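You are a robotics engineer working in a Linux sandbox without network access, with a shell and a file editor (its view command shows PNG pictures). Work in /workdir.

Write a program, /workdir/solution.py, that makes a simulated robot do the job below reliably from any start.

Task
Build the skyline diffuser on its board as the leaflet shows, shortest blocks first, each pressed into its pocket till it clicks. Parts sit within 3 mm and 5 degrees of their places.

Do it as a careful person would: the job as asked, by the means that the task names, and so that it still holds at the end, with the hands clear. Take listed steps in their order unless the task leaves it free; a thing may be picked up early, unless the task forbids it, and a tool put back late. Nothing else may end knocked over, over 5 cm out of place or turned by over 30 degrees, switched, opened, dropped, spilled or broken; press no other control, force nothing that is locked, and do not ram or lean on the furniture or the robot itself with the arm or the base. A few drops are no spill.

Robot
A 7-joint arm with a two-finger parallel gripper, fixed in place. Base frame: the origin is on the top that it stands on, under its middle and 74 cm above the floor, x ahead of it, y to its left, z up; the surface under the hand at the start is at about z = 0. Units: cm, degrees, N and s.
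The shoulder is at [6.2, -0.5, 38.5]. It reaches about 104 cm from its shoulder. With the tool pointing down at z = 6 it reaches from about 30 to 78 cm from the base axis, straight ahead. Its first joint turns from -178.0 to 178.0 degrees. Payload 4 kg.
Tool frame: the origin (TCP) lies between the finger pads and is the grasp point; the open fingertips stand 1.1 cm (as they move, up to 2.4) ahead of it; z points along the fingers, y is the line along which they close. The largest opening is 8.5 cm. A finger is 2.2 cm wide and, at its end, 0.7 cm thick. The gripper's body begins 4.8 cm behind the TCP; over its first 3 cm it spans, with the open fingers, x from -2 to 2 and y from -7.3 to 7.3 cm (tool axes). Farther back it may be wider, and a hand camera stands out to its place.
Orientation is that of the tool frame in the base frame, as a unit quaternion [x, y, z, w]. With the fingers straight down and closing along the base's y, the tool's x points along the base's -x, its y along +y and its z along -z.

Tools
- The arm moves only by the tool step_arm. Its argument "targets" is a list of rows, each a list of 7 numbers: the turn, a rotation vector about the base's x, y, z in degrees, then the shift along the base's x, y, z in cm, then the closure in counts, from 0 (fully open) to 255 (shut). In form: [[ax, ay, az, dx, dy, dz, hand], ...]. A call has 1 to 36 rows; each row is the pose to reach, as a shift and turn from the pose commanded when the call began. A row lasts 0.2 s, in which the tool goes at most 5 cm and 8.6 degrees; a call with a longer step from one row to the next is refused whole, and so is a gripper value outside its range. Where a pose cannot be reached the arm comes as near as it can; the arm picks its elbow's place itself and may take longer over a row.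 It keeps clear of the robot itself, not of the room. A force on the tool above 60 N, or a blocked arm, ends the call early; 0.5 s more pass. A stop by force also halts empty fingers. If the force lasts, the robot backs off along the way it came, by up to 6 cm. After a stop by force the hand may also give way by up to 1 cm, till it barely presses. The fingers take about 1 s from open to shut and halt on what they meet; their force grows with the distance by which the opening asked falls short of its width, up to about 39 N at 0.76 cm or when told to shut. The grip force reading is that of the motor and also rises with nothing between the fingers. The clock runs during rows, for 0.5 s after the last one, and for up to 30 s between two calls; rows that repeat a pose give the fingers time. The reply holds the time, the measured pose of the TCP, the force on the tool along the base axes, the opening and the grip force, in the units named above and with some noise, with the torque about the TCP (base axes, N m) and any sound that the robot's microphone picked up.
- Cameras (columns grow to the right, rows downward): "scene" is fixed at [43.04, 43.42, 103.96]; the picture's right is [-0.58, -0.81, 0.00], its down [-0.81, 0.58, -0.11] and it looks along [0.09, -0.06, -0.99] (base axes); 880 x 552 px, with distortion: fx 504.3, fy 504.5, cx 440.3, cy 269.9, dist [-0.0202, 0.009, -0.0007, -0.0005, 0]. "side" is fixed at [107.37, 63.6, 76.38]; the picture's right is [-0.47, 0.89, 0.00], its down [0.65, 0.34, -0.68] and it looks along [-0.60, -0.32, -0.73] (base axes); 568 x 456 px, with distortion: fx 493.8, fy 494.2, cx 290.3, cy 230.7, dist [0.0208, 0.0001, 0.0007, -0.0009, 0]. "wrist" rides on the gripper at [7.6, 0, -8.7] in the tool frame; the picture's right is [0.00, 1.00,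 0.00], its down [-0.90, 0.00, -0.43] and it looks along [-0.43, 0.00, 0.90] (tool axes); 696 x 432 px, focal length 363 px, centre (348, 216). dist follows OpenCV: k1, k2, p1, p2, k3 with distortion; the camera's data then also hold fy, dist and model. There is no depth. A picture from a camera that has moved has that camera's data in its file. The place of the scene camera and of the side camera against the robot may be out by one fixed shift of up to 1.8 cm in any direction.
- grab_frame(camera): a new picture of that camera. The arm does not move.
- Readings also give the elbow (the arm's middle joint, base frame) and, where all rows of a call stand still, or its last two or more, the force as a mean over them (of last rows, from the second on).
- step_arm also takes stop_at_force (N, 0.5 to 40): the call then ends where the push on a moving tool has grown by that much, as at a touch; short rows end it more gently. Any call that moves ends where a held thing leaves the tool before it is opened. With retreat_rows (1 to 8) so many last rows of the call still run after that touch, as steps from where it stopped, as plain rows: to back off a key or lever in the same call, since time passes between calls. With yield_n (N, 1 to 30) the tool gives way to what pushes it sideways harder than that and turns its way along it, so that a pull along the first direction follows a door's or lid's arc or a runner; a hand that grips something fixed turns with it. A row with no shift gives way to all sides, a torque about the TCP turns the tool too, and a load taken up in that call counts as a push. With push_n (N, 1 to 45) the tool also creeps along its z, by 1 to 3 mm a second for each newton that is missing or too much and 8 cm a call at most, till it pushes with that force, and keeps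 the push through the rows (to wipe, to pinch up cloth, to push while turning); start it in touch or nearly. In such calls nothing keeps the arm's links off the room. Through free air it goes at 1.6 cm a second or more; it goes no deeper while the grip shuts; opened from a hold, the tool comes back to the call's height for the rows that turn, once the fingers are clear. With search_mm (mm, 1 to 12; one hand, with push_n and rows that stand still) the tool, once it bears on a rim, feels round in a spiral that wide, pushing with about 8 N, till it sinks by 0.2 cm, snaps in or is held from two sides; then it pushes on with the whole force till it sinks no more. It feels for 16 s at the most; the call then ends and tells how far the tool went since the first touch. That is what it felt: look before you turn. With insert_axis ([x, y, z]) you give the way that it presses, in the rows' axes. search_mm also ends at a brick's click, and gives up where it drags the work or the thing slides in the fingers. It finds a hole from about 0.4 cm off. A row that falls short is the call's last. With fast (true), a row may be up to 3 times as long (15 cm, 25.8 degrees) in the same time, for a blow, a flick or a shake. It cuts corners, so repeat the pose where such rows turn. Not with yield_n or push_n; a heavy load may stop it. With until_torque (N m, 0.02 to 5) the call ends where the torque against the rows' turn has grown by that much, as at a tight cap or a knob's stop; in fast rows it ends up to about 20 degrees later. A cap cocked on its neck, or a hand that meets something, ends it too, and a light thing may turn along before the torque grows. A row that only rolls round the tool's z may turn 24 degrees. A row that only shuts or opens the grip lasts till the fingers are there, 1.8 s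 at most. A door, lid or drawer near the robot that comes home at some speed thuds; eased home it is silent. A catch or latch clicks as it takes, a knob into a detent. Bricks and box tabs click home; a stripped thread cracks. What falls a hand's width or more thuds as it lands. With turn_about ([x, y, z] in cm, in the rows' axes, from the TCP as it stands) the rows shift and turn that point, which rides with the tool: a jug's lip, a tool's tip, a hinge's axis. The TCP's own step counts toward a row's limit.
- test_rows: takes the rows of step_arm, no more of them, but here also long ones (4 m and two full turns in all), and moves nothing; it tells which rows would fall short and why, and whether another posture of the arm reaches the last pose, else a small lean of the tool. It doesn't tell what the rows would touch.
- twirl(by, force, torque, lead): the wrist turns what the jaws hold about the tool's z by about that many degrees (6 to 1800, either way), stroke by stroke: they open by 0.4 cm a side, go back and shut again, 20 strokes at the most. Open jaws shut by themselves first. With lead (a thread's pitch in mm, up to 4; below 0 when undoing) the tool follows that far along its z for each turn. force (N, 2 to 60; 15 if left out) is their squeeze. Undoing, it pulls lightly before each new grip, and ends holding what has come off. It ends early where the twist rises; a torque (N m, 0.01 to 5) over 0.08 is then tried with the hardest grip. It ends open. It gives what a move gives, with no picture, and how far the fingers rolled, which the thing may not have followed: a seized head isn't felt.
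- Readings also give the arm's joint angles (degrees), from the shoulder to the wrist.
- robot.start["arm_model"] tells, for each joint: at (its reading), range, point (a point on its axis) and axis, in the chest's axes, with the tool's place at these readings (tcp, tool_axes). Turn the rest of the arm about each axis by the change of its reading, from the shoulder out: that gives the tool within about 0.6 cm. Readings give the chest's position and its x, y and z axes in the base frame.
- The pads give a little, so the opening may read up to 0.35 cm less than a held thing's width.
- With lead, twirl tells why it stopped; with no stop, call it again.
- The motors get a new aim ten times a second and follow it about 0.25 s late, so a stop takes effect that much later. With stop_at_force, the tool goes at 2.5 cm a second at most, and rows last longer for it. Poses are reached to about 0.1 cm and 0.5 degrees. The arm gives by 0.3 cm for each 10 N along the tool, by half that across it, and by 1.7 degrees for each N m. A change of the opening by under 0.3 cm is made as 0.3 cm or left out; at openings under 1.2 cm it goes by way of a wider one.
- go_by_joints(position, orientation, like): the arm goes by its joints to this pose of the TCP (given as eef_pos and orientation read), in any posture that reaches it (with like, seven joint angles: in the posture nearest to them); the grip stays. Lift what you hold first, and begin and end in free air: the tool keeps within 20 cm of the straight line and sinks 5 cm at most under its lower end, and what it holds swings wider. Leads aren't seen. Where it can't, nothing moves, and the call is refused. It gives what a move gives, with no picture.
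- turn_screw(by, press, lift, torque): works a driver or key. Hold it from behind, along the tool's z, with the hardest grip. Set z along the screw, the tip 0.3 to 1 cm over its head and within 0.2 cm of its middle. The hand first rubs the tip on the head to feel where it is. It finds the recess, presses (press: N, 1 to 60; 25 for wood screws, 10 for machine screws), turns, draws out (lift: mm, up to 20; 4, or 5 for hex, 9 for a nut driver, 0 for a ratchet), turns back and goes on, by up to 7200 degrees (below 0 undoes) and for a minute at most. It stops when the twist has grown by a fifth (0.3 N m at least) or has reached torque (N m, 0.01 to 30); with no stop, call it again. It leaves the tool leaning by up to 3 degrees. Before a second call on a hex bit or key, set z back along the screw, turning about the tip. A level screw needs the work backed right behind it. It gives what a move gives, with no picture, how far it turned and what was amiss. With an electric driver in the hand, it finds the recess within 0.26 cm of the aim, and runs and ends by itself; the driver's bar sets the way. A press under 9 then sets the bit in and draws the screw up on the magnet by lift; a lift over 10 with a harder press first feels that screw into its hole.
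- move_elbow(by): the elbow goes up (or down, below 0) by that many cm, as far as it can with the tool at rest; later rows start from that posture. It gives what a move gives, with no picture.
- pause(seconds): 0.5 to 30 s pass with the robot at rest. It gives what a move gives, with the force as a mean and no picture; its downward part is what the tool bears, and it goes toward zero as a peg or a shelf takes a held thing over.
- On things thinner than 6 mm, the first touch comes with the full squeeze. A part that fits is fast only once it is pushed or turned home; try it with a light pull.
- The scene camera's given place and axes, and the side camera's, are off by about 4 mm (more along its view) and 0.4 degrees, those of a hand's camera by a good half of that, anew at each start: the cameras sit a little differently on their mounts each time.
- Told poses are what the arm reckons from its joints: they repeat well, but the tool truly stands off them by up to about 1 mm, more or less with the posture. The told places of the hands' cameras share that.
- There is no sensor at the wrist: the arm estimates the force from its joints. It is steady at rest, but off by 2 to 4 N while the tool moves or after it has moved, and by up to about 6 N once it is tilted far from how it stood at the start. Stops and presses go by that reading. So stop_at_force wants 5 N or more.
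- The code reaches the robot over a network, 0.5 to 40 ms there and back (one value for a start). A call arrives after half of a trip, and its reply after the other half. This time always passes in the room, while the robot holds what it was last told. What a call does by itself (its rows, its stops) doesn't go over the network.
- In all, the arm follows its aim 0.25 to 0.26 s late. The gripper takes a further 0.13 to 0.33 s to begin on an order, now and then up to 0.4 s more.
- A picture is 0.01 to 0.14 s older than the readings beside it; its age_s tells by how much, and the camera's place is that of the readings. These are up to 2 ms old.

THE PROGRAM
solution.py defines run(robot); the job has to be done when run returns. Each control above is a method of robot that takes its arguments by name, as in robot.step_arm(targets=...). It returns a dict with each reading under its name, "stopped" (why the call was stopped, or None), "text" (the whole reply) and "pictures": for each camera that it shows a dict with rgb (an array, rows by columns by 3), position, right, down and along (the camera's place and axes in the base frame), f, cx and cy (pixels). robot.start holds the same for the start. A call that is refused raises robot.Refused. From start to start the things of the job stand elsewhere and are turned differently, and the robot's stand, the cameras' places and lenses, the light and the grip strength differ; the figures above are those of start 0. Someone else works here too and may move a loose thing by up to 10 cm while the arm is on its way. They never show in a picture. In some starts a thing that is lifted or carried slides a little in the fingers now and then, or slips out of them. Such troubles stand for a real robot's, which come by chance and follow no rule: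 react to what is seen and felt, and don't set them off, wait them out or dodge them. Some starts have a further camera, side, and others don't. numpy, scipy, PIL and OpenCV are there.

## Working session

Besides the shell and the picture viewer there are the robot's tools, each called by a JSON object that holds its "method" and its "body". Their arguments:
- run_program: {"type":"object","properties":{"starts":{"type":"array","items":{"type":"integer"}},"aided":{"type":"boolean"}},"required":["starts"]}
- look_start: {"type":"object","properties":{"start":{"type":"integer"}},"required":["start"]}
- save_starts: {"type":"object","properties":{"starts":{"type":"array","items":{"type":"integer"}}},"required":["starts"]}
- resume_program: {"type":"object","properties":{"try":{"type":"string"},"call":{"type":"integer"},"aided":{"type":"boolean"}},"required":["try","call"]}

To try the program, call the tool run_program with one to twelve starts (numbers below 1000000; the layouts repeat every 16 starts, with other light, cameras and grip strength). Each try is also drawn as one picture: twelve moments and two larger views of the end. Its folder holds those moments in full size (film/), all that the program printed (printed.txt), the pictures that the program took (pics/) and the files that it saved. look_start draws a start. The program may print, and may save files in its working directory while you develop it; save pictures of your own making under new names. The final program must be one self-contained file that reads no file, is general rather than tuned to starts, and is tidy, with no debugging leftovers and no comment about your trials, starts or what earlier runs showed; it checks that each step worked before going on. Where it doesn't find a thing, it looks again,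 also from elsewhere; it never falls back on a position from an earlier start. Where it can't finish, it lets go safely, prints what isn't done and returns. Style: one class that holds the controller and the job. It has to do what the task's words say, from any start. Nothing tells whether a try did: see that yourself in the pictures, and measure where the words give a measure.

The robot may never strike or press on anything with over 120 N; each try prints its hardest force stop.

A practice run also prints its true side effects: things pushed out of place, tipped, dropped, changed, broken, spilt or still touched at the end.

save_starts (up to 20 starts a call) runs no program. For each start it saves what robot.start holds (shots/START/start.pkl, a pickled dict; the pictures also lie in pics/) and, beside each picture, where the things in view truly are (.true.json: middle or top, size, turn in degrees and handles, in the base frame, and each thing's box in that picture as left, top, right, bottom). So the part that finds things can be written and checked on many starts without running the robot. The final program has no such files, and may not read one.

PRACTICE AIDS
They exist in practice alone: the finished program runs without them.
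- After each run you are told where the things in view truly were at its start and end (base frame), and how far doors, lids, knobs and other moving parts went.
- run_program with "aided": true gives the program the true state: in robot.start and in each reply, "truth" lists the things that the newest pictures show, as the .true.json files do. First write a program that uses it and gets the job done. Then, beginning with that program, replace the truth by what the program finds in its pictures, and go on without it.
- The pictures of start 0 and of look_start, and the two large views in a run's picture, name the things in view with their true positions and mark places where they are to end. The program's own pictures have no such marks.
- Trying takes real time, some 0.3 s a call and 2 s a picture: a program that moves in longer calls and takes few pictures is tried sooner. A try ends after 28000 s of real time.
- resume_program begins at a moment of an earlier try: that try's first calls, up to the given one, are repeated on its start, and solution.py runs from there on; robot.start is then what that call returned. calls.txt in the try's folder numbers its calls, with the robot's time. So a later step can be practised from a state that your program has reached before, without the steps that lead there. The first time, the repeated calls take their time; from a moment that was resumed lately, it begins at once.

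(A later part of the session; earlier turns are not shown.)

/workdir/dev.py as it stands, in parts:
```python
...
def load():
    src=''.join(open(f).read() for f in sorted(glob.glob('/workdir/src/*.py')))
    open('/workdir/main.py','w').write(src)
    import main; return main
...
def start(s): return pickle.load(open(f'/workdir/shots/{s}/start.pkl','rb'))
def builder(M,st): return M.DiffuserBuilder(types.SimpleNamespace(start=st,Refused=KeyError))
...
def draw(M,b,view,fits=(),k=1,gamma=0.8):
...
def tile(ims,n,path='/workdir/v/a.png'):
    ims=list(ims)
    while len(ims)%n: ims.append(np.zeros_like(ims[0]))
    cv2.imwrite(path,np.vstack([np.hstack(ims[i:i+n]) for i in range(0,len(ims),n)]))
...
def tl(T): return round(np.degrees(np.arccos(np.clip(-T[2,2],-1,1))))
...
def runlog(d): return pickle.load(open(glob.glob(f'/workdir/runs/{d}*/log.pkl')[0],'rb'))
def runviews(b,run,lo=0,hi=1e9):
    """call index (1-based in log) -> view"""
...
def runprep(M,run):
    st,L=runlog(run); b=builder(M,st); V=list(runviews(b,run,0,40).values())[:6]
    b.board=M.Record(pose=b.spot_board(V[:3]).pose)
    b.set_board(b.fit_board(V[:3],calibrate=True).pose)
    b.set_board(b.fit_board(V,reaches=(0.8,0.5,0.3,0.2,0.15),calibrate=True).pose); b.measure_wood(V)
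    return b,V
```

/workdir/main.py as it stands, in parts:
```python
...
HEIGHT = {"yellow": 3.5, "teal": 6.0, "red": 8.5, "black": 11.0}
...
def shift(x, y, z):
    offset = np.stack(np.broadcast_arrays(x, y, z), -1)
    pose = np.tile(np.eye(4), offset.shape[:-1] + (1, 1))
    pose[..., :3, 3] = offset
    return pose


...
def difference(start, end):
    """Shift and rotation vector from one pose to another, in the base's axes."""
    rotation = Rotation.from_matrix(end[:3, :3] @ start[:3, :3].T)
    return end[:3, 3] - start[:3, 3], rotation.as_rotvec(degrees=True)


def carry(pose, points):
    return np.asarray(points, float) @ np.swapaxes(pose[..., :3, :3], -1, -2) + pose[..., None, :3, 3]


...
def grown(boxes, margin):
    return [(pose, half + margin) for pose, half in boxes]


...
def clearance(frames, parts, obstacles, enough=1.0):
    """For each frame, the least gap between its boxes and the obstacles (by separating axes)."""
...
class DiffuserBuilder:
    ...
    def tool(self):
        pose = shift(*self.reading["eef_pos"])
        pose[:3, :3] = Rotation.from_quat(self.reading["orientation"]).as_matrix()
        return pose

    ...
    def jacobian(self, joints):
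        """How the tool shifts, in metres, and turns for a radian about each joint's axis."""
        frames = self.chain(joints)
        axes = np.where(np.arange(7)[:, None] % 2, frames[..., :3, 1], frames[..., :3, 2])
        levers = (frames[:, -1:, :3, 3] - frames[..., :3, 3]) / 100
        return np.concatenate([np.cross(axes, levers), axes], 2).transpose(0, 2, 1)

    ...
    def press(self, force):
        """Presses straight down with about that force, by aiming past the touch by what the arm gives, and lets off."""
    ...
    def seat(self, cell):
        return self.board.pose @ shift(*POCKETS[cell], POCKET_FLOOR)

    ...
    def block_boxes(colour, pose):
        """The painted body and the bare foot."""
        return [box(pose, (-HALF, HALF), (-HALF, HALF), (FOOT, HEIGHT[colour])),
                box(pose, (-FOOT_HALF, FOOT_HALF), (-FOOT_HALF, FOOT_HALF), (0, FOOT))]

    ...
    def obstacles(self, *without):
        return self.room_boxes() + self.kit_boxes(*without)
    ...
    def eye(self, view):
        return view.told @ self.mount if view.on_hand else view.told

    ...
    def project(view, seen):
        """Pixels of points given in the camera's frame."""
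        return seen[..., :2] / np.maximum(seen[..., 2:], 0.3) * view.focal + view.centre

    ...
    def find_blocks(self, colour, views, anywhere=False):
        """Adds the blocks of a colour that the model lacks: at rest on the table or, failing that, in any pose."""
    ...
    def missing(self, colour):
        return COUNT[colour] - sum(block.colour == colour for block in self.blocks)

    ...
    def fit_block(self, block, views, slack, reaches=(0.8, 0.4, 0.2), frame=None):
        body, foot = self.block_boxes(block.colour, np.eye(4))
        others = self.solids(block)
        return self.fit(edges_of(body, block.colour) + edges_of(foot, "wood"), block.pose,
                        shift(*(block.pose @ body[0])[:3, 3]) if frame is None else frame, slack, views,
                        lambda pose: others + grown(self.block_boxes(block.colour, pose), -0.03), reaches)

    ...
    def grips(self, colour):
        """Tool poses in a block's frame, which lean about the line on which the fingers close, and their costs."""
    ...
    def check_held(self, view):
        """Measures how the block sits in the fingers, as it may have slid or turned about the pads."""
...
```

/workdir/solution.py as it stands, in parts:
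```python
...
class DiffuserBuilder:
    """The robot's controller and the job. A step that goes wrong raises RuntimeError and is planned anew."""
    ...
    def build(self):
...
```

```bash
cd /workdir && cat > t17.py <<'E'
from dev import *
M=load()
b,V=runprep(M,'010_start23')
st,L=runlog('010_start23')
VV=runviews(b,'010_start23',469,500)
print(list(VV))
ims=[]
for c in list(VV)[2:4]:
    v=VV[c]; b.reading=v.reading
    t=[t for t in v.truth if 'red' in t['name'] and t['centre'][2]>12]; print(c,t)
    g,_=b.grips('red'); 
    ims.append(cv2.resize(draw(M,b,v,gamma=.6)[100:432,150:550],None,fx=2,fy=2,interpolation=cv2.INTER_CUBIC))
tile(ims,2)
E
python t17.py
```

```text
[474, 476, 486, 489, 498, 500]
486 [{'name': 'red block', 'centre': [31.6, -48.8, 18.1], 'size': [3.8, 3.8, 8.5], 'yaw': 45.0, 'tilt': 0, 'foot_top_z': [13.9, 22.4]}]
489 [{'name': 'red block', 'centre': [54.4, -43.1, 15.8], 'size': [3.8, 3.8, 8.5], 'yaw': -122.0, 'tilt': 86, 'foot_top_z': [13.6, 18.1]}]
```

View /workdir/v/a.png

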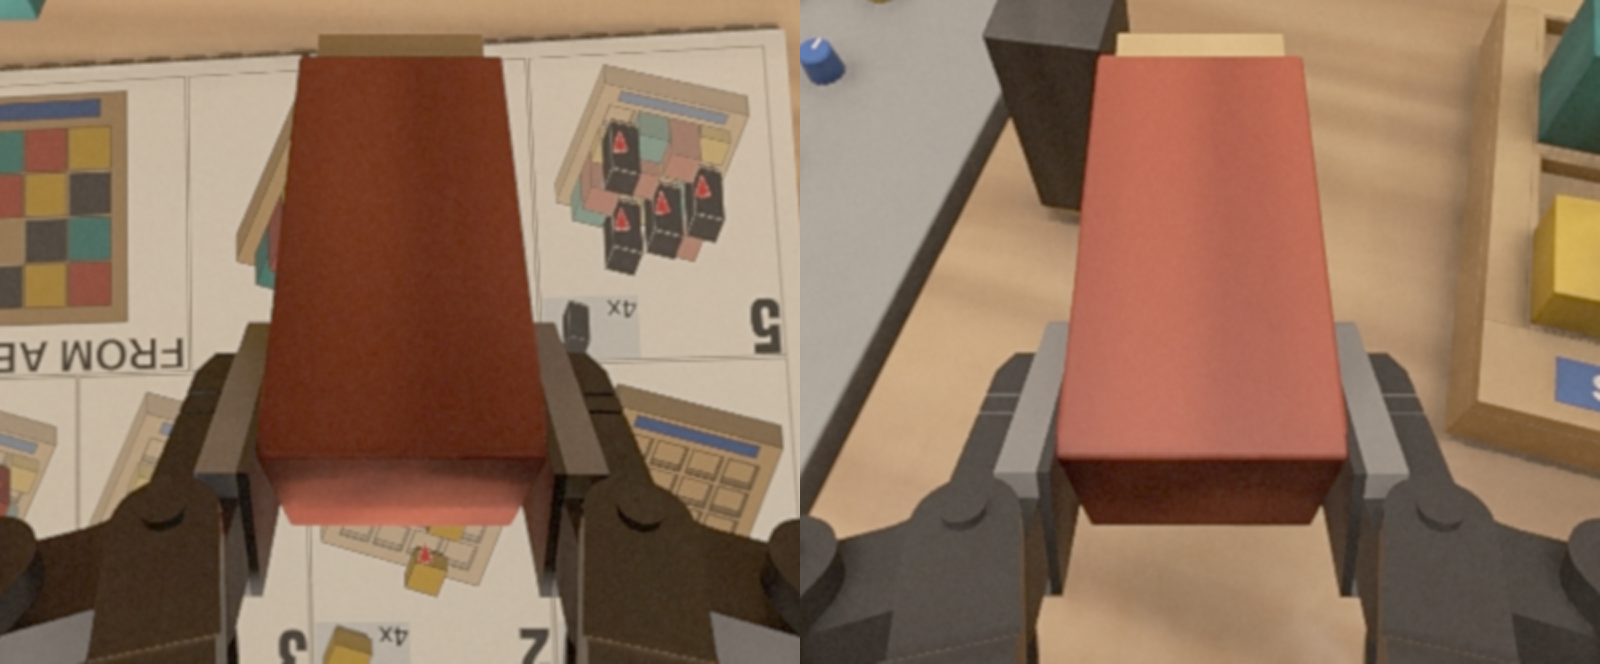

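```bash
cd /workdir && cat > t17.py <<'E'
from dev import *
from numpy.linalg import inv,norm
M=load()
b,V=runprep(M,'010_start23')
VV=runviews(b,'010_start23',469,500)
ims=[]
G,_=b.grips('red')
v=VV[476]; t=[t for t in v.truth if 'red' in t['name'] and t['tilt']>45][0]; print(t)
st,L=runlog('010_start23')
for c in (486,489):
    v=VV[c]; b.reading=v.reading
    # candidates: lean -30/30
    best=None
    for g in G:
        if tl(g)!=30: continue
        k=M.Record(colour='red',pose=b.tool@inv(g),state='held',cell=None,slack=M.ON_TABLE,moves=0); b.blocks=[k]; b.held=k; b.grip=g
        pads=b.tool@M.shift(0,0,1)
        f=b.fit_block(k,[v],M.ACROSS_PADS,frame=pads); d=norm(f.pose[:3,3]-k.pose[:3,3])
        if f.support>.5 and (best is None or d<best[0]): best=(d,g)
    g=best[1]; k.pose=b.tool@inv(g)
    for sl in (M.ACROSS_PADS,M.IN_HAND):
        f=b.fit_block(k,[v],sl,frame=pads); print(c,f.support,f.contrast,np.r_[M.difference(inv(pads)@k.pose,inv(pads)@f.pose)],f.spread, np.sqrt(np.mean(np.minimum(f.errors**2,4))))
        ims.append(draw(M,b,v,[f],k=3,gamma=.6)[330:1150,750:1350])
tile(ims,4)
E
python t17.py
```

```text
{'name': 'red block', 'centre': [54.6, -43.4, 1.9], 'size': [3.8, 3.8, 8.5], 'yaw': -120.0, 'tilt': 90, 'foot_top_z': [0.0, 3.8]}
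486 0.9399830483597333 11.360295727076053 [ 0.08 -0.11  0.14  0.    0.   -0.  ] [0.01 0.01 0.02 0.02 0.02 0.02] 0.9952311212761915
486 0.9269359875597474 9.821728003170193 [ 0.37 -0.11 -0.14  0.    4.12  0.  ] [0.02 0.01 0.02 0.02 0.19 0.02] 1.2713239387687159
489 0.9950792426044875 13.231181660829497 [ 0.03  0.17  0.07  0.    0.   -0.  ] [0.01 0.   0.01 0.02 0.02 0.02] 0.7287576709117566
489 0.9985811623805884 13.362931193473923 [ 0.07  0.17  0.05  0.    0.45 -0.  ] [0.01 0.   0.02 0.02 0.15 0.02] 0.6741396258182915
```

View /workdir/v/a.png

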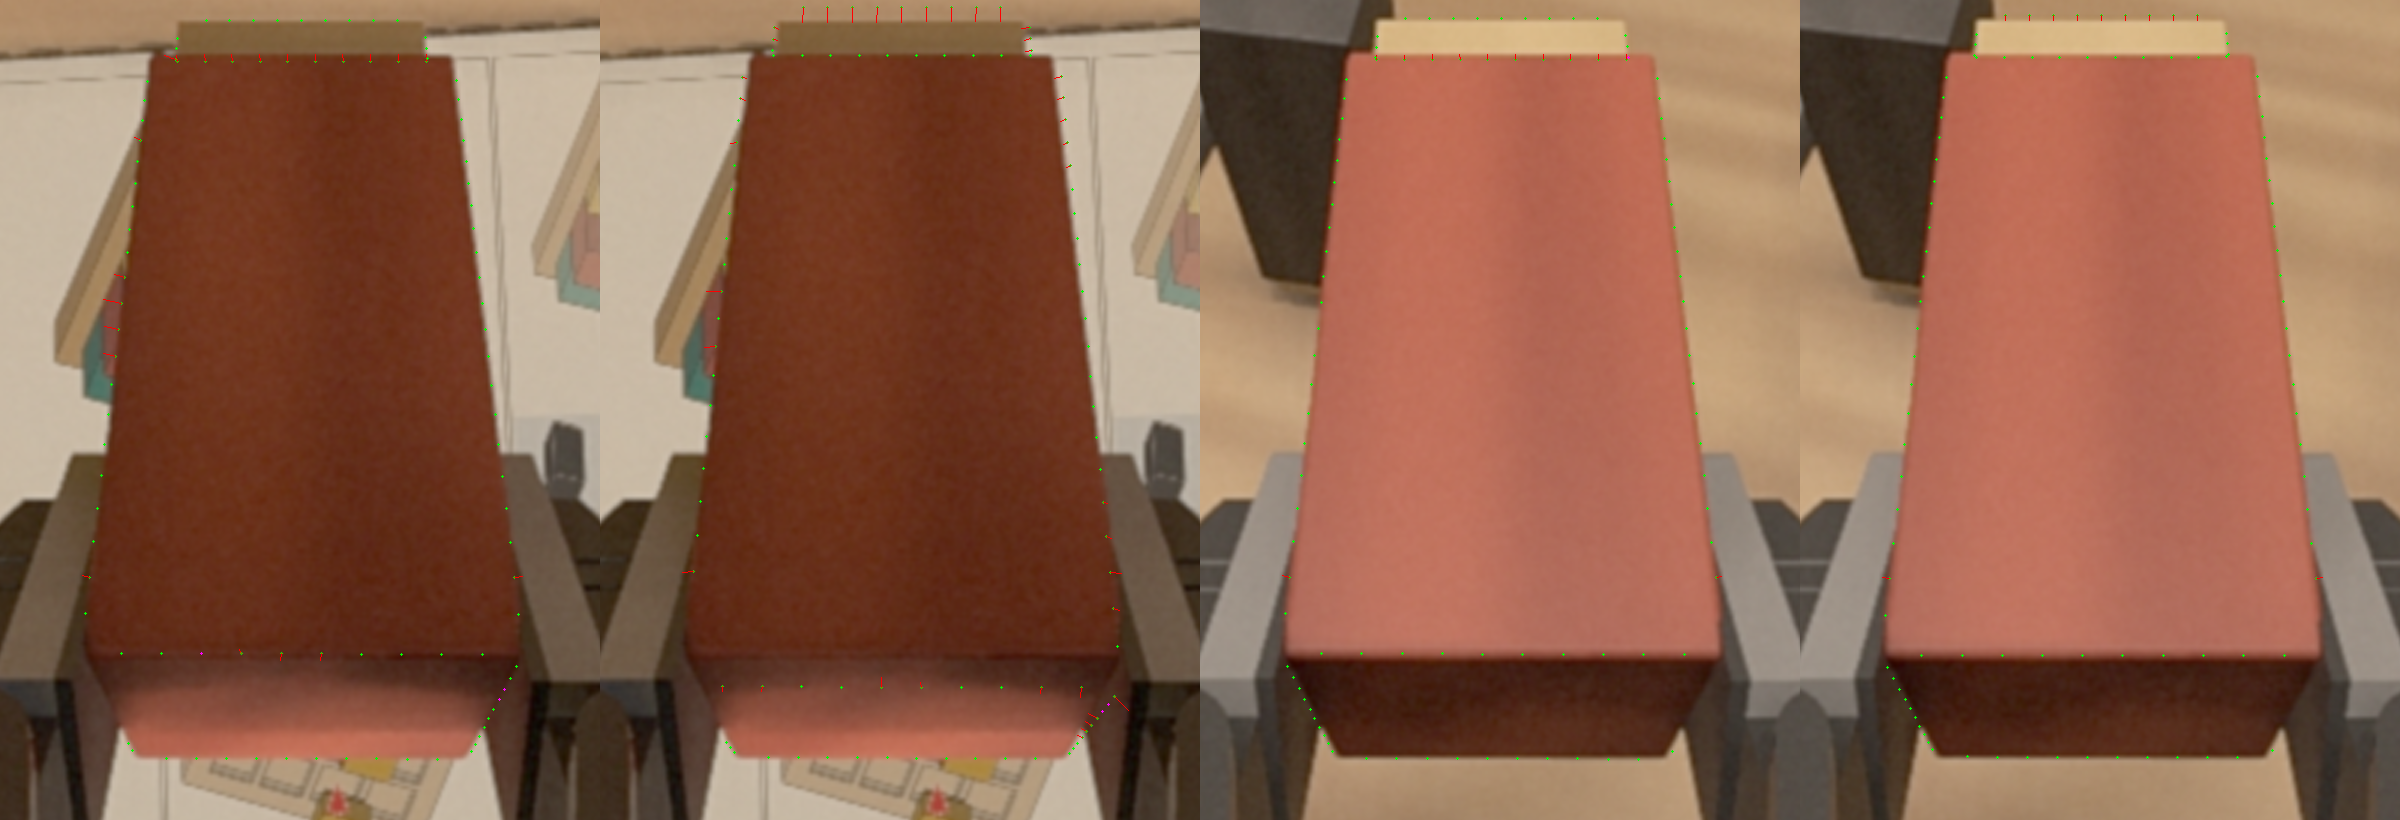

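```bash
cd /workdir && cat > replay.py <<'E'
"""Replays a logged run with its own solution.py; hooks can snapshot the state."""
from dev import *
import copy, io, contextlib
class Done(BaseException): pass
class Ref(Exception): pass
class Robot:
    Refused=Ref
    def __init__(s,run,upto=1e9):
        s.d=glob.glob(f'/workdir/runs/{run}*')[0]; s.start,s.L=runlog(run); s.i=0; s.k=0; s.upto=min(upto,len(s.L)); s.truth=s.start.get('truth')
        s.files=[f for f in sorted(glob.glob(s.d+'/pics/*.png'),key=lambda f:int(f.split('/')[-1].split('_')[0])) if not f.split('/')[-1].startswith('000')]
    def __getattr__(s,name):
        if name.startswith('__'): raise AttributeError(name)
        def call(**kw):
            if s.i>=s.upto: raise Done()
            n,k,r=s.L[s.i]; s.i+=1
            assert n==name,(s.i,n,name)
            if isinstance(r,str): raise Ref(r)
            if n=='grab_frame':
                r=dict(r); cam=kw['camera']; r['pictures']={cam:dict(r['pictures'][cam],rgb=cv2.imread(s.files[s.k])[:,:,::-1])}; s.k+=1; s.truth=r.get('truth')
            return r
        return call
def module(run):
    src=open(glob.glob(f'/workdir/runs/{run}*')[0]+'/solution.py').read().split('# ================================================================ development')[0]
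    m=types.ModuleType('old'); exec(src,m.__dict__); return m
def state(b):
    d={k:v for k,v in b.__dict__.items() if k not in('robot','doubtful')}
    d=copy.deepcopy(d); d['reading']={k:v for k,v in d['reading'].items() if k!='pictures'}; return d
def small(v): return types.SimpleNamespace(**dict(v.__dict__,paints=None,image=v.image.astype(np.float16)))
def big(v): return types.SimpleNamespace(**dict(v.__dict__,paints=None,image=v.image.astype(np.float32)))
def restore(M,d,st=None):
    b=builder(M,st or start(0)); b.__dict__.update(copy.deepcopy(d))
    for k in b.blocks:
        for n in ('ON_TABLE','ANY_WAY'):
            if np.array_equal(k.slack,getattr(M,n)): k.slack=getattr(M,n)
    return b
def snapshots(run,name,upto=1e9):
    """State and arguments at every call of a method."""
    m=module(run); r=Robot(run,upto); out=[]; f=getattr(m.DiffuserBuilder,name)
    def g(s,*a):
        aa=[small(x) if hasattr(x,'image') else [small(y) for y in x] if isinstance(x,list) and x and hasattr(x[0],'image') else copy.deepcopy(x) for x in a]
        out.append((run,r.i,state(s),aa,r.truth)); return f(s,*a)
    setattr(m.DiffuserBuilder,name,g)
    try:
        with contextlib.redirect_stdout(io.StringIO()): m.DiffuserBuilder(r).build()
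    except Done: pass
    return out
if __name__=='__main__':
    run,name=sys.argv[1:3]; S=snapshots(run,name,int(sys.argv[3]) if len(sys.argv)>3 else 1e9); print(run,len(S))
    import os; os.makedirs('snap',exist_ok=True); pickle.dump(S,open(f'snap/{run}_{name}.pkl','wb'))
E
(python replay.py 010_start23 check_held; python replay.py 009_start0 check_held) 2>&1 | tail -5 &
(python replay.py 010_start31 check_held 370; python replay.py 009_start13 check_held) 2>&1 | tail -5; wait; ls -la snap; df -h /workdir | tail -1
```

```text
010_start31 19
009_start13 30
010_start23 44
009_start0 35
total 227420
drwxr-xr-x  2 agent agent     4096 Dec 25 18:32 .
drwxr-xr-x 10 agent agent     4096 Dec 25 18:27 ..
-rw-r--r--  1 agent agent 63731173 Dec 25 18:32 009_start0_check_held.pkl
-rw-r--r--  1 agent agent 54546366 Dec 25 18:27 009_start13_check_held.pkl
-rw-r--r--  1 agent agent 80032427 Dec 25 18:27 010_start23_check_held.pkl
-rw-r--r--  1 agent agent 34550186 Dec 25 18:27 010_start31_check_held.pkl
/dev/vda        252G  2.2G   79G   3% /
```

```bash
cd /workdir && cat > t18.py <<'E'
from replay import *
from numpy.linalg import inv,norm
M=load()
tilt=lambda P: np.degrees(np.arccos(np.clip(P[2,2],-1,1)))
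for f in sorted(glob.glob('snap/*check_held.pkl')):
  for run,i,d,(v,),T in pickle.load(open(f,'rb')):
    b=restore(M,d); v=big(v); k=b.held; pads=b.tool@M.shift(0,0,1); exp=k.pose
    c=M.carry(k.pose,[(0,0,M.HEIGHT[k.colour]/2)])[0]; t=min([t for t in T if k.colour in t['name']],key=lambda t:norm(c-t['centre']))
    st=b.fit_block(k,[v],M.ACROSS_PADS,frame=pads); fr=b.fit_block(k,[v],M.IN_HAND,frame=pads)
    k.pose=st.pose; f2=b.fit_block(k,[v],M.IN_HAND,(0.3,0.2,0.15),frame=pads)
    rot=lambda f: M.difference(inv(pads)@exp,inv(pads)@f.pose)[1][1]
    if max(abs(rot(fr)),abs(rot(f2)))>1.2 or abs(t['tilt']-tilt(exp))>1.4:
        print(run[4:],i,k.colour[0],'lean',tl(b.grip),f"true {t['tilt']} exp {tilt(exp):.1f} | steady {st.support:.2f} {st.contrast:.1f} | free {fr.support:.2f} {fr.contrast:.1f} rot {rot(fr):.1f} -> {tilt(fr.pose):.1f} | near {f2.support:.2f} {f2.contrast:.1f} rot {rot(f2):.1f} -> {tilt(f2.pose):.1f}")
E
python t18.py
```

```text
start0 181 t lean 0 true 0 exp 0.6 | steady 0.99 10.1 | free 0.99 10.1 rot 1.5 -> 1.7 | near 0.99 10.1 rot 1.5 -> 1.7
start0 272 t lean 30 true 0 exp 0.5 | steady 0.94 10.3 | free 0.79 8.2 rot 4.6 -> 4.2 | near 0.99 10.6 rot -0.2 -> 0.6
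start0 350 t lean 35 true 85 exp 89.9 | steady 0.81 7.2 | free 0.99 11.2 rot -4.1 -> 85.8 | near 0.99 11.2 rot -4.1 -> 85.9
start0 385 t lean 30 true 1 exp 0.3 | steady 0.98 11.3 | free 0.78 8.4 rot 3.0 -> 2.7 | near 0.98 11.2 rot -0.7 -> 1.0
start0 387 t lean 33 true 3 exp 0.4 | steady 0.89 10.3 | free 0.98 11.4 rot -3.7 -> 3.3 | near 0.98 11.3 rot -3.8 -> 3.4
start0 523 t lean 8 true 0 exp 0.2 | steady 0.98 9.1 | free 0.95 8.8 rot 1.2 -> 1.4 | near 0.94 8.5 rot 1.2 -> 1.4
start0 563 r lean 1 true 2 exp 0.2 | steady 0.92 10.0 | free 0.94 10.3 rot -0.1 -> 0.3 | near 0.95 10.3 rot -0.1 -> 0.3
start13 204 t lean 0 true 0 exp 0.3 | steady 0.96 8.5 | free 0.97 8.8 rot 1.1 -> 1.1 | near 0.97 8.8 rot 1.2 -> 1.2
start13 233 t lean 0 true 0 exp 0.3 | steady 0.96 8.4 | free 0.97 9.8 rot 1.5 -> 1.4 | near 0.98 9.9 rot 1.6 -> 1.5
start13 235 t lean 0 true 0 exp 0.3 | steady 0.94 9.2 | free 0.94 9.2 rot 1.3 -> 1.2 | near 0.94 9.3 rot 1.4 -> 1.3
start23 97 y lean 15 true 0 exp 0.2 | steady 0.86 3.6 | free 0.87 3.5 rot 1.5 -> 1.6 | near 0.87 3.6 rot 1.9 -> 2.1
start23 217 t lean 98 true 90 exp 90.1 | steady 0.99 6.2 | free 0.89 5.1 rot 1.3 -> 88.8 | near 0.99 6.4 rot -0.7 -> 90.8
start23 465 r lean 82 true 90 exp 90.4 | steady 0.77 8.8 | free 0.79 8.9 rot -1.3 -> 89.1 | near 0.85 9.4 rot -0.9 -> 89.5
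start23 486 r lean 30 true 0 exp 0.3 | steady 0.94 11.4 | free 0.93 9.8 rot 4.1 -> 3.9 | near 0.95 11.6 rot -0.0 -> 0.3
start23 489 r lean 34 true 86 exp 89.9 | steady 0.83 9.5 | free 1.00 13.3 rot -3.7 -> 86.3 | near 1.00 13.5 rot -3.6 -> 86.4
start23 510 r lean 30 true 1 exp 0.3 | steady 0.96 11.0 | free 0.93 9.0 rot 3.9 -> 3.8 | near 0.95 11.0 rot -0.5 -> 0.7
start23 514 r lean 34 true 86 exp 89.9 | steady 0.83 9.6 | free 1.00 13.3 rot -3.4 -> 86.5 | near 1.00 13.3 rot -3.2 -> 86.7
start23 539 r lean 30 true 0 exp 0.5 | steady 0.94 11.4 | free 0.91 9.7 rot 3.7 -> 3.9 | near 0.97 11.8 rot 0.2 -> 0.5
start23 544 r lean 34 true 87 exp 90.3 | steady 0.80 9.0 | free 0.99 13.1 rot -3.2 -> 87.1 | near 0.99 13.1 rot -3.1 -> 87.2
start23 566 r lean 30 true 0 exp 0.2 | steady 0.84 9.9 | free 0.94 9.1 rot 4.0 -> 4.2 | near 0.95 10.8 rot -0.4 -> 0.2
start23 570 r lean 34 true 86 exp 90.0 | steady 0.83 9.5 | free 1.00 13.4 rot -3.5 -> 86.5 | near 1.00 13.4 rot -3.5 -> 86.5
start23 737 b lean 60 true 3 exp 0.4 | steady 0.63 4.7 | free 0.93 11.1 rot 2.2 -> 2.5 | near 0.95 11.5 rot 2.2 -> 2.5
start31 37 y lean 0 true 0 exp 0.2 | steady 0.96 5.9 | free 0.96 5.8 rot 1.9 -> 2.0 | near 0.97 5.9 rot 1.9 -> 1.9
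start31 39 y lean 0 true 0 exp 0.4 | steady 0.96 6.4 | free 0.96 6.3 rot 1.1 -> 1.4 | near 0.96 6.3 rot 1.3 -> 1.6
start31 242 t lean 60 true 4 exp 0.2 | steady 0.62 2.8 | free 0.95 6.5 rot 3.2 -> 3.3 | near 0.95 6.5 rot 3.2 -> 3.3
start31 300 t lean 90 true 90 exp 89.9 | steady 0.85 8.7 | free 0.84 10.2 rot -1.7 -> 88.3 | near 0.85 10.0 rot -1.3 -> 88.7
start31 303 t lean 88 true 92 exp 90.2 | steady 0.89 9.9 | free 0.88 9.5 rot -0.2 -> 90.0 | near 0.89 10.1 rot -0.0 -> 90.2
start31 338 t lean 30 true 4 exp 0.1 | steady 0.84 7.2 | free 0.92 7.9 rot 2.9 -> 2.8 | near 0.97 10.6 rot -3.6 -> 3.7
start31 340 t lean 33 true 6 exp 0.4 | steady 0.94 8.2 | free 0.77 5.5 rot 7.1 -> 7.4 | near 0.94 8.2 rot -1.8 -> 1.5
```

```bash
cd /workdir && grep -h -B1 -A2 "SEARCH" runs/00[789]*/printed.txt | cut -c1-200 | head -60; grep -h -e "-> " runs/00[789]*/printed.txt runs/010*/printed.txt | awk '{print $NF}' | tr '\n' ' '
```

```text
-0.45] -0.13] -0.21] -0.12] -0.12] -0.13] -0.15] 0.09] 0.11] 0.07] -0.05] 0.05] ] -1.82] -0.08] -0.09] ] 0.81] 0.02] 0.06] 0.01] 0.71] -0.15] -0.07] 0.74] 0.75] -0.08] -0.17] -0.11] -0.11] 0.67] ] 0.04] 0.09] 0.01] 0.38] -0.15] -0.06] 0.11] 0.05] -0.03] ] -0.03] -0.14] 0.05] 3.39 3.4 4.01 3.38 3.35 3.24 4.03 3.39 3.43 3.37 3.39 3.36 3.33 3.37 3.19 4.19 4.11 4.07 4.04 4.08 3.21 4.28 
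```

```bash
cd /workdir && python replay.py 010_start31 take_stock 402 && cat > t19.py <<'E'
from replay import *
from numpy.linalg import inv,norm
M=load()
run,i,d,(V,),T=pickle.load(open('snap/010_start31_take_stock.pkl','rb'))[1]
b=restore(M,d); V=[big(v) for v in V]; print(i,len(V),[t for t in T if 'teal' in t['name']])
b.blocks=[k for k in b.blocks if not (k.colour=='teal' and k.state=='loose')]
print(b.seat((0,3))[:3,3])
c=b.seat((0,3))[:3,3]+(0,0,3); ims=[]
for v in V:
    p=b.project(v,M.carry(inv(b.eye(v)),[c]))[0].astype(int); im=cv2.copyMakeBorder(draw(M,b,v),100,100,100,100,0)
    ims.append(cv2.resize(im[p[1]+30:p[1]+170,p[0]+30:p[0]+170],None,fx=3,fy=3,interpolation=cv2.INTER_CUBIC))
tile(ims,3)
conf=b.confirm
def confirm(colour,trials,views,slack):
    for t in trials:
        k=M.Record(colour=colour,pose=t.pose,state='loose'); f=b.fit_block(k,views,slack)
        print(M.carry(f.pose,[(0,0,3)])[0],f.pose[:3,2],f'{t.share:.2f} {t.total:.1f} sup {f.support:.2f} seen {f.seen} con {f.contrast:.1f}',M.clearance(f.pose[None],M.grown(b.block_boxes(colour,np.eye(4))[:1],-0.5),b.obstacles()))
    return conf(colour,trials,views,slack)
b.confirm=confirm
t=time.time(); b.find_blocks('teal',V,True); print(time.time()-t,b.missing('teal'))
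E
python t19.py
```

```text
010_start31 2
373 3 [{'name': 'teal block', 'centre': [59.8, 5.6, 6.3], 'size': [3.8, 3.8, 6.0], 'yaw': 4.0, 'tilt': 0, 'foot_top_z': [3.3, 9.3]}, {'name': 'teal block', 'centre': [68.2, -1.9, 6.3], 'size': [3.8, 3.8, 6.0], 'yaw': -176.0, 'tilt': 0, 'foot_top_z': [3.3, 9.3]}, {'name': 'teal block', 'centre': [56.5, -6.3, 6.8], 'size': [3.8, 3.8, 6.0], 'yaw': 94.0, 'tilt': 19, 'foot_top_z': [3.3, 10.3]}]
[56.31 -6.59  3.33]
[56.19 -4.51  7.47] [ 0.07 -0.91 -0.41] 0.82 35.8 sup 0.29 seen 247 con -1.4 [0.59]
[54.64 -6.91  5.26] [ 0.82 -0.11 -0.56] 0.96 38.9 sup 0.32 seen 260 con 1.3 [-2.19]
[54.66 -6.81  6.08] [ 0.8  -0.1  -0.59] 1.00 38.5 sup 0.24 seen 243 con -4.3 [-1.45]
[56.33 -7.3   8.15] [-0.04  0.62 -0.78] 0.85 36.3 sup 0.30 seen 234 con -0.4 [0.73]
[57.57 -6.86  3.65] [-0.79 -0.23 -0.57] 0.91 36.7 sup 0.35 seen 196 con 2.7 [-3.66]
[57.74 -7.05  3.46] [-0.75 -0.32 -0.58] 0.94 36.7 sup 0.25 seen 185 con 3.2 [-4.05]
[56.15 -4.52  7.44] [ 0.06 -0.91 -0.41] 0.83 35.5 sup 0.30 seen 239 con -1.2 [0.55]
[54.64 -6.91  5.26] [ 0.82 -0.11 -0.56] 0.96 38.9 sup 0.32 seen 259 con 1.4 [-2.19]
[56.13 -4.57  7.29] [ 0.04 -0.91 -0.41] 0.82 35.6 sup 0.31 seen 235 con -1.1 [0.39]
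[56.31 -7.23  8.5 ] [-0.07  0.61 -0.79] 0.93 36.4 sup 0.35 seen 210 con 1.0 [1.]
[56.34 -7.25  8.41] [-0.04  0.62 -0.79] 0.91 36.4 sup 0.32 seen 212 con -0.2 [0.98]
[56.34 -7.26  8.4 ] [-0.03  0.61 -0.79] 0.90 36.3 sup 0.34 seen 212 con 0.8 [0.97]
[55.83 -4.68  6.98] [ 0.16 -0.9  -0.4 ] 0.85 35.1 sup 0.34 seen 272 con 0.8 [-0.01]
[56.04 -4.26  8.39] [ 0.11 -0.89 -0.44] 0.91 33.7 sup 0.29 seen 232 con -0.5 [1.]
[56.05 -4.25  8.46] [ 0.1  -0.89 -0.44] 0.93 32.6 sup 0.28 seen 228 con -1.2 [1.]
[56.31 -7.23  8.56] [-0.03  0.61 -0.79] 0.93 33.3 sup 0.33 seen 211 con 1.1 [1.]
[56.39 -6.96  9.89] [-0.1   0.57 -0.82] 0.88 27.0 sup 0.30 seen 241 con -0.4 [1.]
[56.48 -6.88 10.12] [-0.05  0.56 -0.83] 0.93 31.2 sup 0.31 seen 237 con -0.1 [1.]
[55.38 -2.94 13.21] [ 0.24 -0.71 -0.66] 0.83 21.6 sup 0.15 seen 208 con -5.4 [1.]
[56.19 -4.51  7.47] [ 0.07 -0.91 -0.41] 0.85 35.5 sup 0.31 seen 244 con -0.7 [0.59]
[57.89 -5.28 10.14] [-0.81 -0.18 -0.55] 1.00 23.6 sup 0.64 seen 175 con 8.2 [1.]
6.065640687942505 0
```

View /workdir/v/a.png

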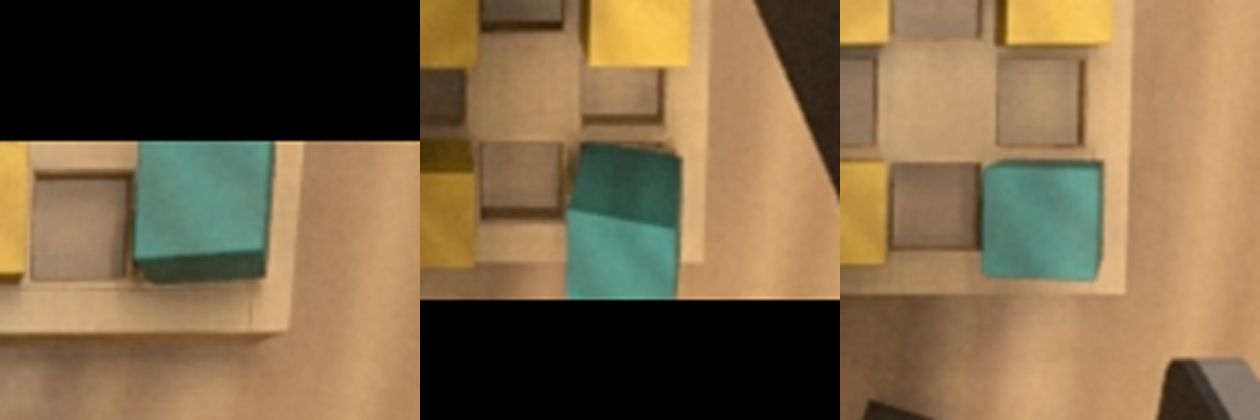

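```bash
cd /workdir && cat > t20.py <<'E'
from dev import *
from scipy.spatial.transform import Rotation as R
from numpy.linalg import norm
M=load(); rows=[]
for run in sys.argv[1:]:
    st,L=runlog(run); last=st; b=builder(M,st)
    for i,(n,kw,r) in enumerate(L):
        if isinstance(r,str) or n=='grab_frame': continue
        t=kw.get('targets')
        if t and len(t)==10 and r['finger_gap']<.5 and t[-1][5]<-.7 and 'stop_at_force' not in kw:
            p=np.array(last['eef_pos']); e=p[:2]-b.shoulder[:2]; rad=norm(e); e/=rad; B=np.array([[e[0],e[1],0],[-e[1],e[0],0],[0,0,1]])
            Rm=R.from_quat(last['orientation']).as_matrix()
            aim=B@t[-1][3:6]; d=B@(r['eef_pos']-p); F=B@r.get('mean force',r['contact_force']); F0=B@last['contact_force']
            rot=B@(R.from_quat(r['orientation'])*R.from_quat(last['orientation']).inv()).as_rotvec(degrees=True)
            print(run[4:],i+1,f'r {rad:.0f} z {p[2]:.1f} zax',(B@Rm[:,2])[:2],'aim',aim,'d',d,'F0',F0.round(1),'F',F.round(1),'rot',rot.round(1),r.get('heard',''))
            rows.append((last['joint angles'],Rm,np.array(t[-1][3:6]),r['eef_pos']-p,np.array(r.get('mean force',r['contact_force'])),np.array(last['contact_force']),B,r.get('heard',''),r['stopped']))
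        last=r
pickle.dump(rows,open('snap/press.pkl','wb'))
E
python t20.py 009_start0 009_start13 010_start23 010_start31
```

```text
start0 118 r 56 z 9.3 zax [-0.  0.] aim [-0.    0.   -1.35] d [ 0.02  0.   -0.15] F0 [1.1 1.6 1.5] F [-7.3  0.8 22.4] rot [0.  0.1 0. ] snap
start0 161 r 61 z 9.3 zax [ 0. -0.] aim [ 0.   -0.   -1.35] d [ 0.02  0.   -0.13] F0 [-1.2  0.8  1.9] F [-9.5  0.8 21. ] rot [ 0.   0.1 -0. ] snap
start0 203 r 46 z 11.8 zax [ 0. -0.] aim [ 0.   -0.   -1.35] d [ 0.06 -0.02 -0.15] F0 [0.5 1.7 1.3] F [-7.2  1.  25.3] rot [0.  0.2 0.1] snap
start0 544 r 54 z 11.8 zax [0. 0.] aim [ 0.    0.   -1.35] d [ 0.03 -0.05 -0.16] F0 [-0.5  0.4  2.1] F [-6.8  0.1 23.8] rot [-0.1  0.2 -0. ] snap
start0 638 r 52 z 14.3 zax [0. 0.] aim [ 0.    0.   -1.35] d [ 0.01  0.03 -0.11] F0 [-1.3 -0.1  2.4] F [-7.7  0.3 23.5] rot [ 0.1  0.1 -0.1] snap
start0 678 r 58 z 14.3 zax [0. 0.] aim [ 0.    0.   -1.35] d [ 0.06  0.03 -0.12] F0 [-1.8  0.2  7. ] F [-9.9  0.2 26.8] rot [0.1 0.2 0. ] snap
start13 55 r 50 z 9.9 zax [-0.    0.01] aim [-0.    0.   -1.35] d [ 0.02  0.   -0.58] F0 [-1.8 -0.2  0.2] F [-5.1 -0.4 14.8] rot [-0.   0.1 -0.1] 
start13 57 r 50 z 9.3 zax [-0.    0.01] aim [-0.    0.   -1.35] d [ 0.03 -0.05 -0.12] F0 [-0.8 -0.2  1.6] F [-9.1  0.4 24.8] rot [-0.   0.1  0. ] snap
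start13 99 r 60 z 9.3 zax [-0. -0.] aim [-0.   -0.   -1.35] d [ 0.08 -0.03 -0.12] F0 [ 0.1 -1.5  1.2] F [-8.1 -1.3 20.2] rot [ 0.1  0.1 -0. ] snap
start13 141 r 57 z 9.3 zax [0.   0.01] aim [ 0.    0.01 -1.35] d [ 0.03  0.   -0.04] F0 [-0.4  0.2  3.1] F [-9.4 -1.1 24.5] rot [-0.1  0.2  0. ] 
start13 183 r 60 z 9.3 zax [ 0. -0.] aim [ 0.   -0.   -1.35] d [ 0.03  0.   -0.04] F0 [0.1 1.  0.7] F [-8.8  0.7 21.3] rot [-0.   0.2 -0.1] 
start13 185 r 60 z 9.3 zax [ 0. -0.] aim [ 0.   -0.   -1.35] d [ 0.01  0.03 -0.11] F0 [-1.1  0.5  2.5] F [-9.8  1.  22. ] rot [ 0.1  0.1 -0. ] snap
start13 336 r 54 z 14.3 zax [0. 0.] aim [ 0.    0.   -1.35] d [ 0.04  0.01 -0.14] F0 [-0.2 -0.7  2.2] F [-6.2 -1.4 21.4] rot [-0.1 -0.  -0. ] snap
start13 376 r 56 z 14.4 zax [ 0.   -0.01] aim [ 0.   -0.01 -1.35] d [ 0.11  0.01 -0.17] F0 [-0.7  0.3  2.6] F [-6.  -0.8 21.3] rot [-0.   0.1 -0. ] snap
start13 416 r 64 z 14.3 zax [0. 0.] aim [ 0.    0.   -1.35] d [ 0.11  0.02 -0.12] F0 [-0.2  0.2  3. ] F [-5.8 -1.2 18.8] rot [ 0.   0.  -0.1] snap
start13 533 r 61 z 16.8 zax [0.01 0.  ] aim [ 0.01  0.   -1.35] d [ 0.08  0.05 -0.12] F0 [-3.6 -1.2  6.7] F [-7.5 -1.2 26.4] rot [-0.4  0.3 -0. ] snap
start23 48 r 42 z 9.5 zax [0.13 0.03] aim [ 0.09  0.02 -1.39] d [ 0.06  0.01 -0.17] F0 [-1.3  0.7  1.7] F [-7.4  0.5 29.2] rot [0.  0.2 0. ] snap
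start23 79 r 51 z 9.4 zax [0. 0.] aim [ 0.   0.  -1.4] d [ 0.05 -0.   -0.14] F0 [-0.1  1.2  1.8] F [-8.9  0.7 27.2] rot [ 0.   0.1 -0.1] snap
start23 108 r 50 z 9.6 zax [0.26 0.05] aim [ 0.17  0.03 -1.36] d [ 0.14 -0.03 -0.12] F0 [-0.1 -0.4  2.4] F [-9.5  0.  24.8] rot [-0.1  0.2 -0.1] snap
start23 167 r 53 z 9.4 zax [ 0.   -0.01] aim [ 0.  -0.  -1.4] d [ 0.05  0.01 -0.13] F0 [0.1 1.2 1.7] F [-6.7  1.1 24.2] rot [ 0.1 -0.   0. ] snap
start23 196 r 45 z 11.8 zax [0. 0.] aim [ 0.   0.  -1.4] d [ 0.05 -0.   -0.13] F0 [1.  0.5 1. ] F [-7.8  0.2 28.7] rot [-0.1  0.  -0.1] snap
start23 257 r 54 z 11.9 zax [0. 0.] aim [ 0.   0.  -1.4] d [ 0.05 -0.02 -0.14] F0 [-1.6  0.7  1.9] F [-8.1  0.1 24.8] rot [0. 0. 0.] snap
start23 353 r 44 z 11.9 zax [0. 0.] aim [ 0.   0.  -1.4] d [ 0.03 -0.06 -0.15] F0 [-1.4  0.9  0.9] F [-7.8 -0.5 28.9] rot [-0.2  0.   0.1] snap
start23 384 r 42 z 14.3 zax [-0. -0.] aim [-0.  -0.  -1.4] d [ 0.07 -0.02 -0.13] F0 [0.1 1.  2.9] F [-6.7 -1.1 29.2] rot [-0.1 -0.1  0. ] snap
start23 414 r 45 z 14.3 zax [0. 0.] aim [ 0.   0.  -1.4] d [ 0.1  -0.01 -0.13] F0 [0.3 0.8 0.9] F [-7.8 -0.2 27.2] rot [-0.  -0.1  0. ] snap
start23 442 r 50 z 14.5 zax [0.13 0.02] aim [ 0.09  0.01 -1.39] d [ 0.42  0.05 -0.05] F0 [-0.3  0.7  0.6] F [-4.9 -0.2 24.8] rot [-0.1 -0.6  0.1] 
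start23 444 r 50 z 14.5 zax [0.14 0.01] aim [ 0.12  0.01 -1.71] d [ 0.33  0.02 -0.03] F0 [-1.7 -0.3  3.8] F [-7.4  0.5 32.8] rot [ 0.1 -0.2  0. ] pop
start23 446 r 51 z 14.6 zax [0.14 0.01] aim [ 0.14  0.01 -2.03] d [ 0.24  0.01 -0.1 ] F0 [-0.6  0.2  2.9] F [-12.4   1.3  40.6] rot [-0.   0.3  0. ] 
start23 626 r 55 z 14.3 zax [-0.01 -0.  ] aim [-0.  -0.  -1.4] d [ 0.09  0.02 -0.13] F0 [0.5 1.3 1.8] F [-6.1  0.4 22.7] rot [ 0.1 -0.2  0.1] snap
start23 656 r 41 z 16.9 zax [-0.01  0.  ] aim [-0.01  0.   -1.4 ] d [ 0.07 -0.01 -0.14] F0 [-0.9  0.1  2.2] F [-6.3  1.  28.7] rot [ 0.  -0.3 -0. ] snap
start23 686 r 47 z 17.0 zax [-0.04  0.12] aim [-0.03  0.08 -1.39] d [ 0.01  0.   -0.15] F0 [0.4 0.3 1.4] F [-7.   0.9 26.5] rot [-0.4 -0.3 -0.1] snap
start23 716 r 50 z 16.9 zax [ 0. -0.] aim [ 0.  -0.  -1.4] d [ 0.01 -0.02 -0.15] F0 [0.5 0.6 1.7] F [-7.7  1.1 25.1] rot [-0.  -0.1  0.1] snap
start23 754 r 53 z 16.8 zax [-0. -0.] aim [-0.  -0.  -1.4] d [ 0.12 -0.02 -0.14] F0 [-0.4  0.5  1. ] F [-5.5 -1.1 22.7] rot [-0.  -0.3  0. ] snap
start31 48 r 50 z 9.9 zax [-0.  0.] aim [-0.   0.  -1.4] d [ 0.03 -0.01 -0.58] F0 [-1.4 -1.2  0.7] F [-5.4 -1.  18.3] rot [-0.   0.1  0.1] 
start31 50 r 50 z 9.3 zax [-0.  0.] aim [-0.    0.   -1.73] d [-0.03 -0.02 -0.15] F0 [-0.5 -1.   3. ] F [-11.2  -1.5  33.6] rot [0. 0. 0.] snap
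start31 81 r 59 z 9.9 zax [-0.02  0.13] aim [-0.02  0.09 -1.39] d [ 0.23  0.12 -0.6 ] F0 [-1.5 -0.8  2. ] F [-8.6 -1.6 23.1] rot [0. 0. 0.] snap
start31 111 r 62 z 9.9 zax [-0.  0.] aim [-0.   0.  -1.4] d [ 0.08 -0.04 -0.68] F0 [-1.6 -0.  -0.7] F [-3.6 -1.5 11.7] rot [-0.2 -0.3  0.1] snap
start31 164 r 58 z 9.5 zax [0.26 0.01] aim [ 0.18  0.   -1.36] d [ 0.26 -0.02 -0.04] F0 [-1.9 -0.   2.2] F [-11.1  -0.6  24.2] rot [0. 0. 0.] 
start31 166 r 58 z 9.6 zax [0.26 0.01] aim [ 0.22  0.   -1.67] d [ 0.35  0.02 -0.07] F0 [-2.8  0.5  4.4] F [-13.5   0.8  29.6] rot [0. 0. 0.] 
start31 168 r 59 z 9.6 zax [0.26 0.01] aim [ 0.26  0.01 -1.98] d [ 0.16 -0.03 -0.09] F0 [-2.6  0.8  3.6] F [-17.   -0.6  34.6] rot [0.  0.1 0. ] 
start31 199 r 54 z 11.8 zax [0. 0.] aim [ 0.   0.  -1.4] d [ 0.1   0.02 -0.13] F0 [-1.4 -0.2  1.9] F [-8.9 -0.2 24.3] rot [ 0.  -0.  -0.1] snap
start31 259 r 62 z 11.8 zax [-0.01 -0.  ] aim [-0.  -0.  -1.4] d [ 0.12  0.05 -0.11] F0 [-1.8 -0.4  1.9] F [-8.5 -0.5 21.2] rot [ 0.  -0.1  0. ] snap
start31 356 r 51 z 12.6 zax [-0.  0.] aim [-0.   0.  -1.4] d [0.07 0.01 0.  ] F0 [ 0.2 -0.8  2. ] F [-7.4  0.2 27.1] rot [-0.1 -0.2  0.1] 
start31 358 r 51 z 12.6 zax [-0.  0.] aim [-0.    0.   -1.73] d [ 0.12  0.04 -0.04] F0 [1.  0.  1.1] F [-9.   0.2 32.1] rot [-0.2 -0.1  0.1] 
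start31 360 r 51 z 12.6 zax [-0.  0.] aim [-0.    0.   -2.05] d [ 0.07  0.01 -0.02] F0 [-0.4 -0.2  3. ] F [-13.1  -0.4  40.4] rot [-0.4  0.2  0.2] 
```

```bash
cd /workdir && python - <<'E'
from dev import *
import os
for run in ['004','005','007','008']:
    try: x=runlog(run)
    except Exception as e: print(run,'no'); continue
    if not isinstance(x,tuple): print(run,'other'); continue
    st,L=x; last=st; n0=0
    for i,(n,kw,r) in enumerate(L):
        if isinstance(r,str) or n=='grab_frame': continue
        if 'push_n' in kw and n0<10:
            n0+=1; print(run,i+1,{k:v for k,v in kw.items() if k!='targets'},len(kw['targets']),'d',np.subtract(r['eef_pos'],last['eef_pos']),r['contact_force'],r['finger_gap'],r.get('heard'),(r['stopped'] or '')[:80],round(r['t']-last['t'],1))
        last=r
E
cat > t21.py <<'E'
from dev import *
from scipy.optimize import nnls
M=load(); b=builder(M,start(0)); rows=[r for r in pickle.load(open('snap/press.pkl','rb')) if not r[8]]
A=[];y=[]
for q,Rm,aim,d,F,F0,B,h,s in rows:
    J=b.jacobian(np.array([q]))[0][:3]; F=F-0*F0
    cols=[J[:,j]*(J[:,j]@F) for j in range(7)]+[F]
    A.append(np.array(cols).T); y.append(d-aim)
A=np.vstack(A); y=np.concatenate(y); k,res=nnls(A,y); print(k.round(4),np.sqrt(np.mean((A@k-y)**2)),np.abs(A@k-y).max())
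for q,Rm,aim,d,F,F0,B,h,s in rows[::3]:
    J=b.jacobian(np.array([q]))[0][:3]; C=B@(J@np.diag(k[:7])@J.T+k[7]*np.eye(3))@B.T; print(np.round(q),(C*100)[[0,1,0,2],[0,1,2,2]])
E
python t21.py
```

```text
004 other
005 other
007 other
008 43 {'push_n': 38.0, 'search_mm': 3, 'insert_axis': [0, 0, -1]} 15 d [-0.55  0.01 -0.61] [-1.3, -0.4, 1.4] 3.8 snap stopped in row 15: it sank and bears again, or is held from two sides; the comma 11.5
008 67 {'push_n': 38.0, 'search_mm': 3, 'insert_axis': [0, 0, -1]} 15 d [-0.29 -0.26 -0.21] [-0.6, -0.3, -0.3] 3.8 snap stopped in row 15: it sank and bears again, or is held from two sides; the comma 9.8
008 93 {'push_n': 38.0, 'search_mm': 3, 'insert_axis': [0, 0, -1]} 15 d [-0.19  0.13 -0.89] [-1.0, 0.6, -0.1] 3.8 snap stopped in row 15: it sank and bears again, or is held from two sides; the comma 16.3
008 119 {'push_n': 38.0, 'search_mm': 3, 'insert_axis': [0, 0, -1]} 15 d [-0.32  0.   -0.8 ] [-3.3, -0.5, 1.8] 3.8 snap stopped in row 15: it sank and bears again, or is held from two sides; the comma 10.5
008 145 {'push_n': 38.0, 'search_mm': 3, 'insert_axis': [0, 0, -1]} 15 d [-0.09  0.05 -0.86] [-2.9, 0.6, 2.9] 3.8 snap stopped in row 15: it sank and bears again, or is held from two sides; the comma 4.1
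008 171 {'push_n': 38.0, 'search_mm': 3, 'insert_axis': [0, 0, -1]} 15 d [-0.11 -0.01 -0.88] [-2.2, -0.8, -0.7] 3.8 None stopped in row 12: it sank and bears again, or is held from two sides; the comma 2.8
008 197 {'push_n': 38.0, 'search_mm': 3, 'insert_axis': [0, 0, -1]} 15 d [ 0.   -0.04 -0.8 ] [1.0, 1.2, 0.6] 3.8 snap stopped in row 15: it sank and bears again, or is held from two sides; the comma 3.8
008 223 {'push_n': 38.0, 'search_mm': 3, 'insert_axis': [0, 0, -1]} 15 d [-0.11 -0.05 -0.03] [2.9, 3.7, 6.3] 3.8 None  17.1
008 246 {'push_n': 38.0, 'search_mm': 3, 'insert_axis': [0, 0, -1]} 15 d [-0.08 -0.06  0.  ] [3.9, 2.5, 6.2] 3.8 None  17.1
008 272 {'push_n': 38.0, 'search_mm': 3, 'insert_axis': [0, 0, -1]} 15 d [-0.11 -0.04 -0.6 ] [2.8, 4.0, 5.2] 3.8 None  17.5
[0.   0.1  0.   0.02 0.   0.   0.   0.03] 0.06209571076424698 0.4002139769446218
[24. 54. -1. 82.  1. 44. -4.] [4.3  2.85 1.82 5.95]
[29. 50. -0. 87.  0. 43.  7.] [4.18 2.85 1.63 5.71]
[-10.  48.   1.  96.  -1.  36.   8.] [4.34 2.85 1.59 5.31]
[-7. 56. -0. 79. -0. 46.  3.] [4.29 2.85 1.86 6.09]
[-8. 47. -0. 87.  0. 46.  5.] [4.03 2.85 1.5  5.72]
[-6. 54.  0. 67.  0. 59.  2.] [3.79 2.85 1.55 6.61]
[-59.  45.  -3. 112. -10.   8.  22.] [4.42 2.86 1.63 5.3 ]
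[-58.  50.   0.  86.  -0.  44.  -1.] [4.17 2.85 1.63 5.75]
[-55.  40.   1. 104.  -2.  36. -78.] [4.11 2.85 1.28 4.9 ]
[-51.  41.   0. 102.  -2.  29.   8.] [4.09 2.85 1.44 5.4 ]
[-70.  40.  -3.  97.  -7.  46. 118.] [3.93 2.86 1.2  5.05]
[ 1. 48. -0. 96.  0. 36.  2.] [4.34 2.85 1.59 5.31]
[ 2. 50. -0. 96. -1. 19.  3.] [4.35 2.85 1.93 6.23]
[  8.  50.   3.  86.  -3.  44. -89.] [4.17 2.86 1.63 5.73]
[-8. 46. -0. 93.  0. 40.  8.] [4.16 2.85 1.5  5.41]
```

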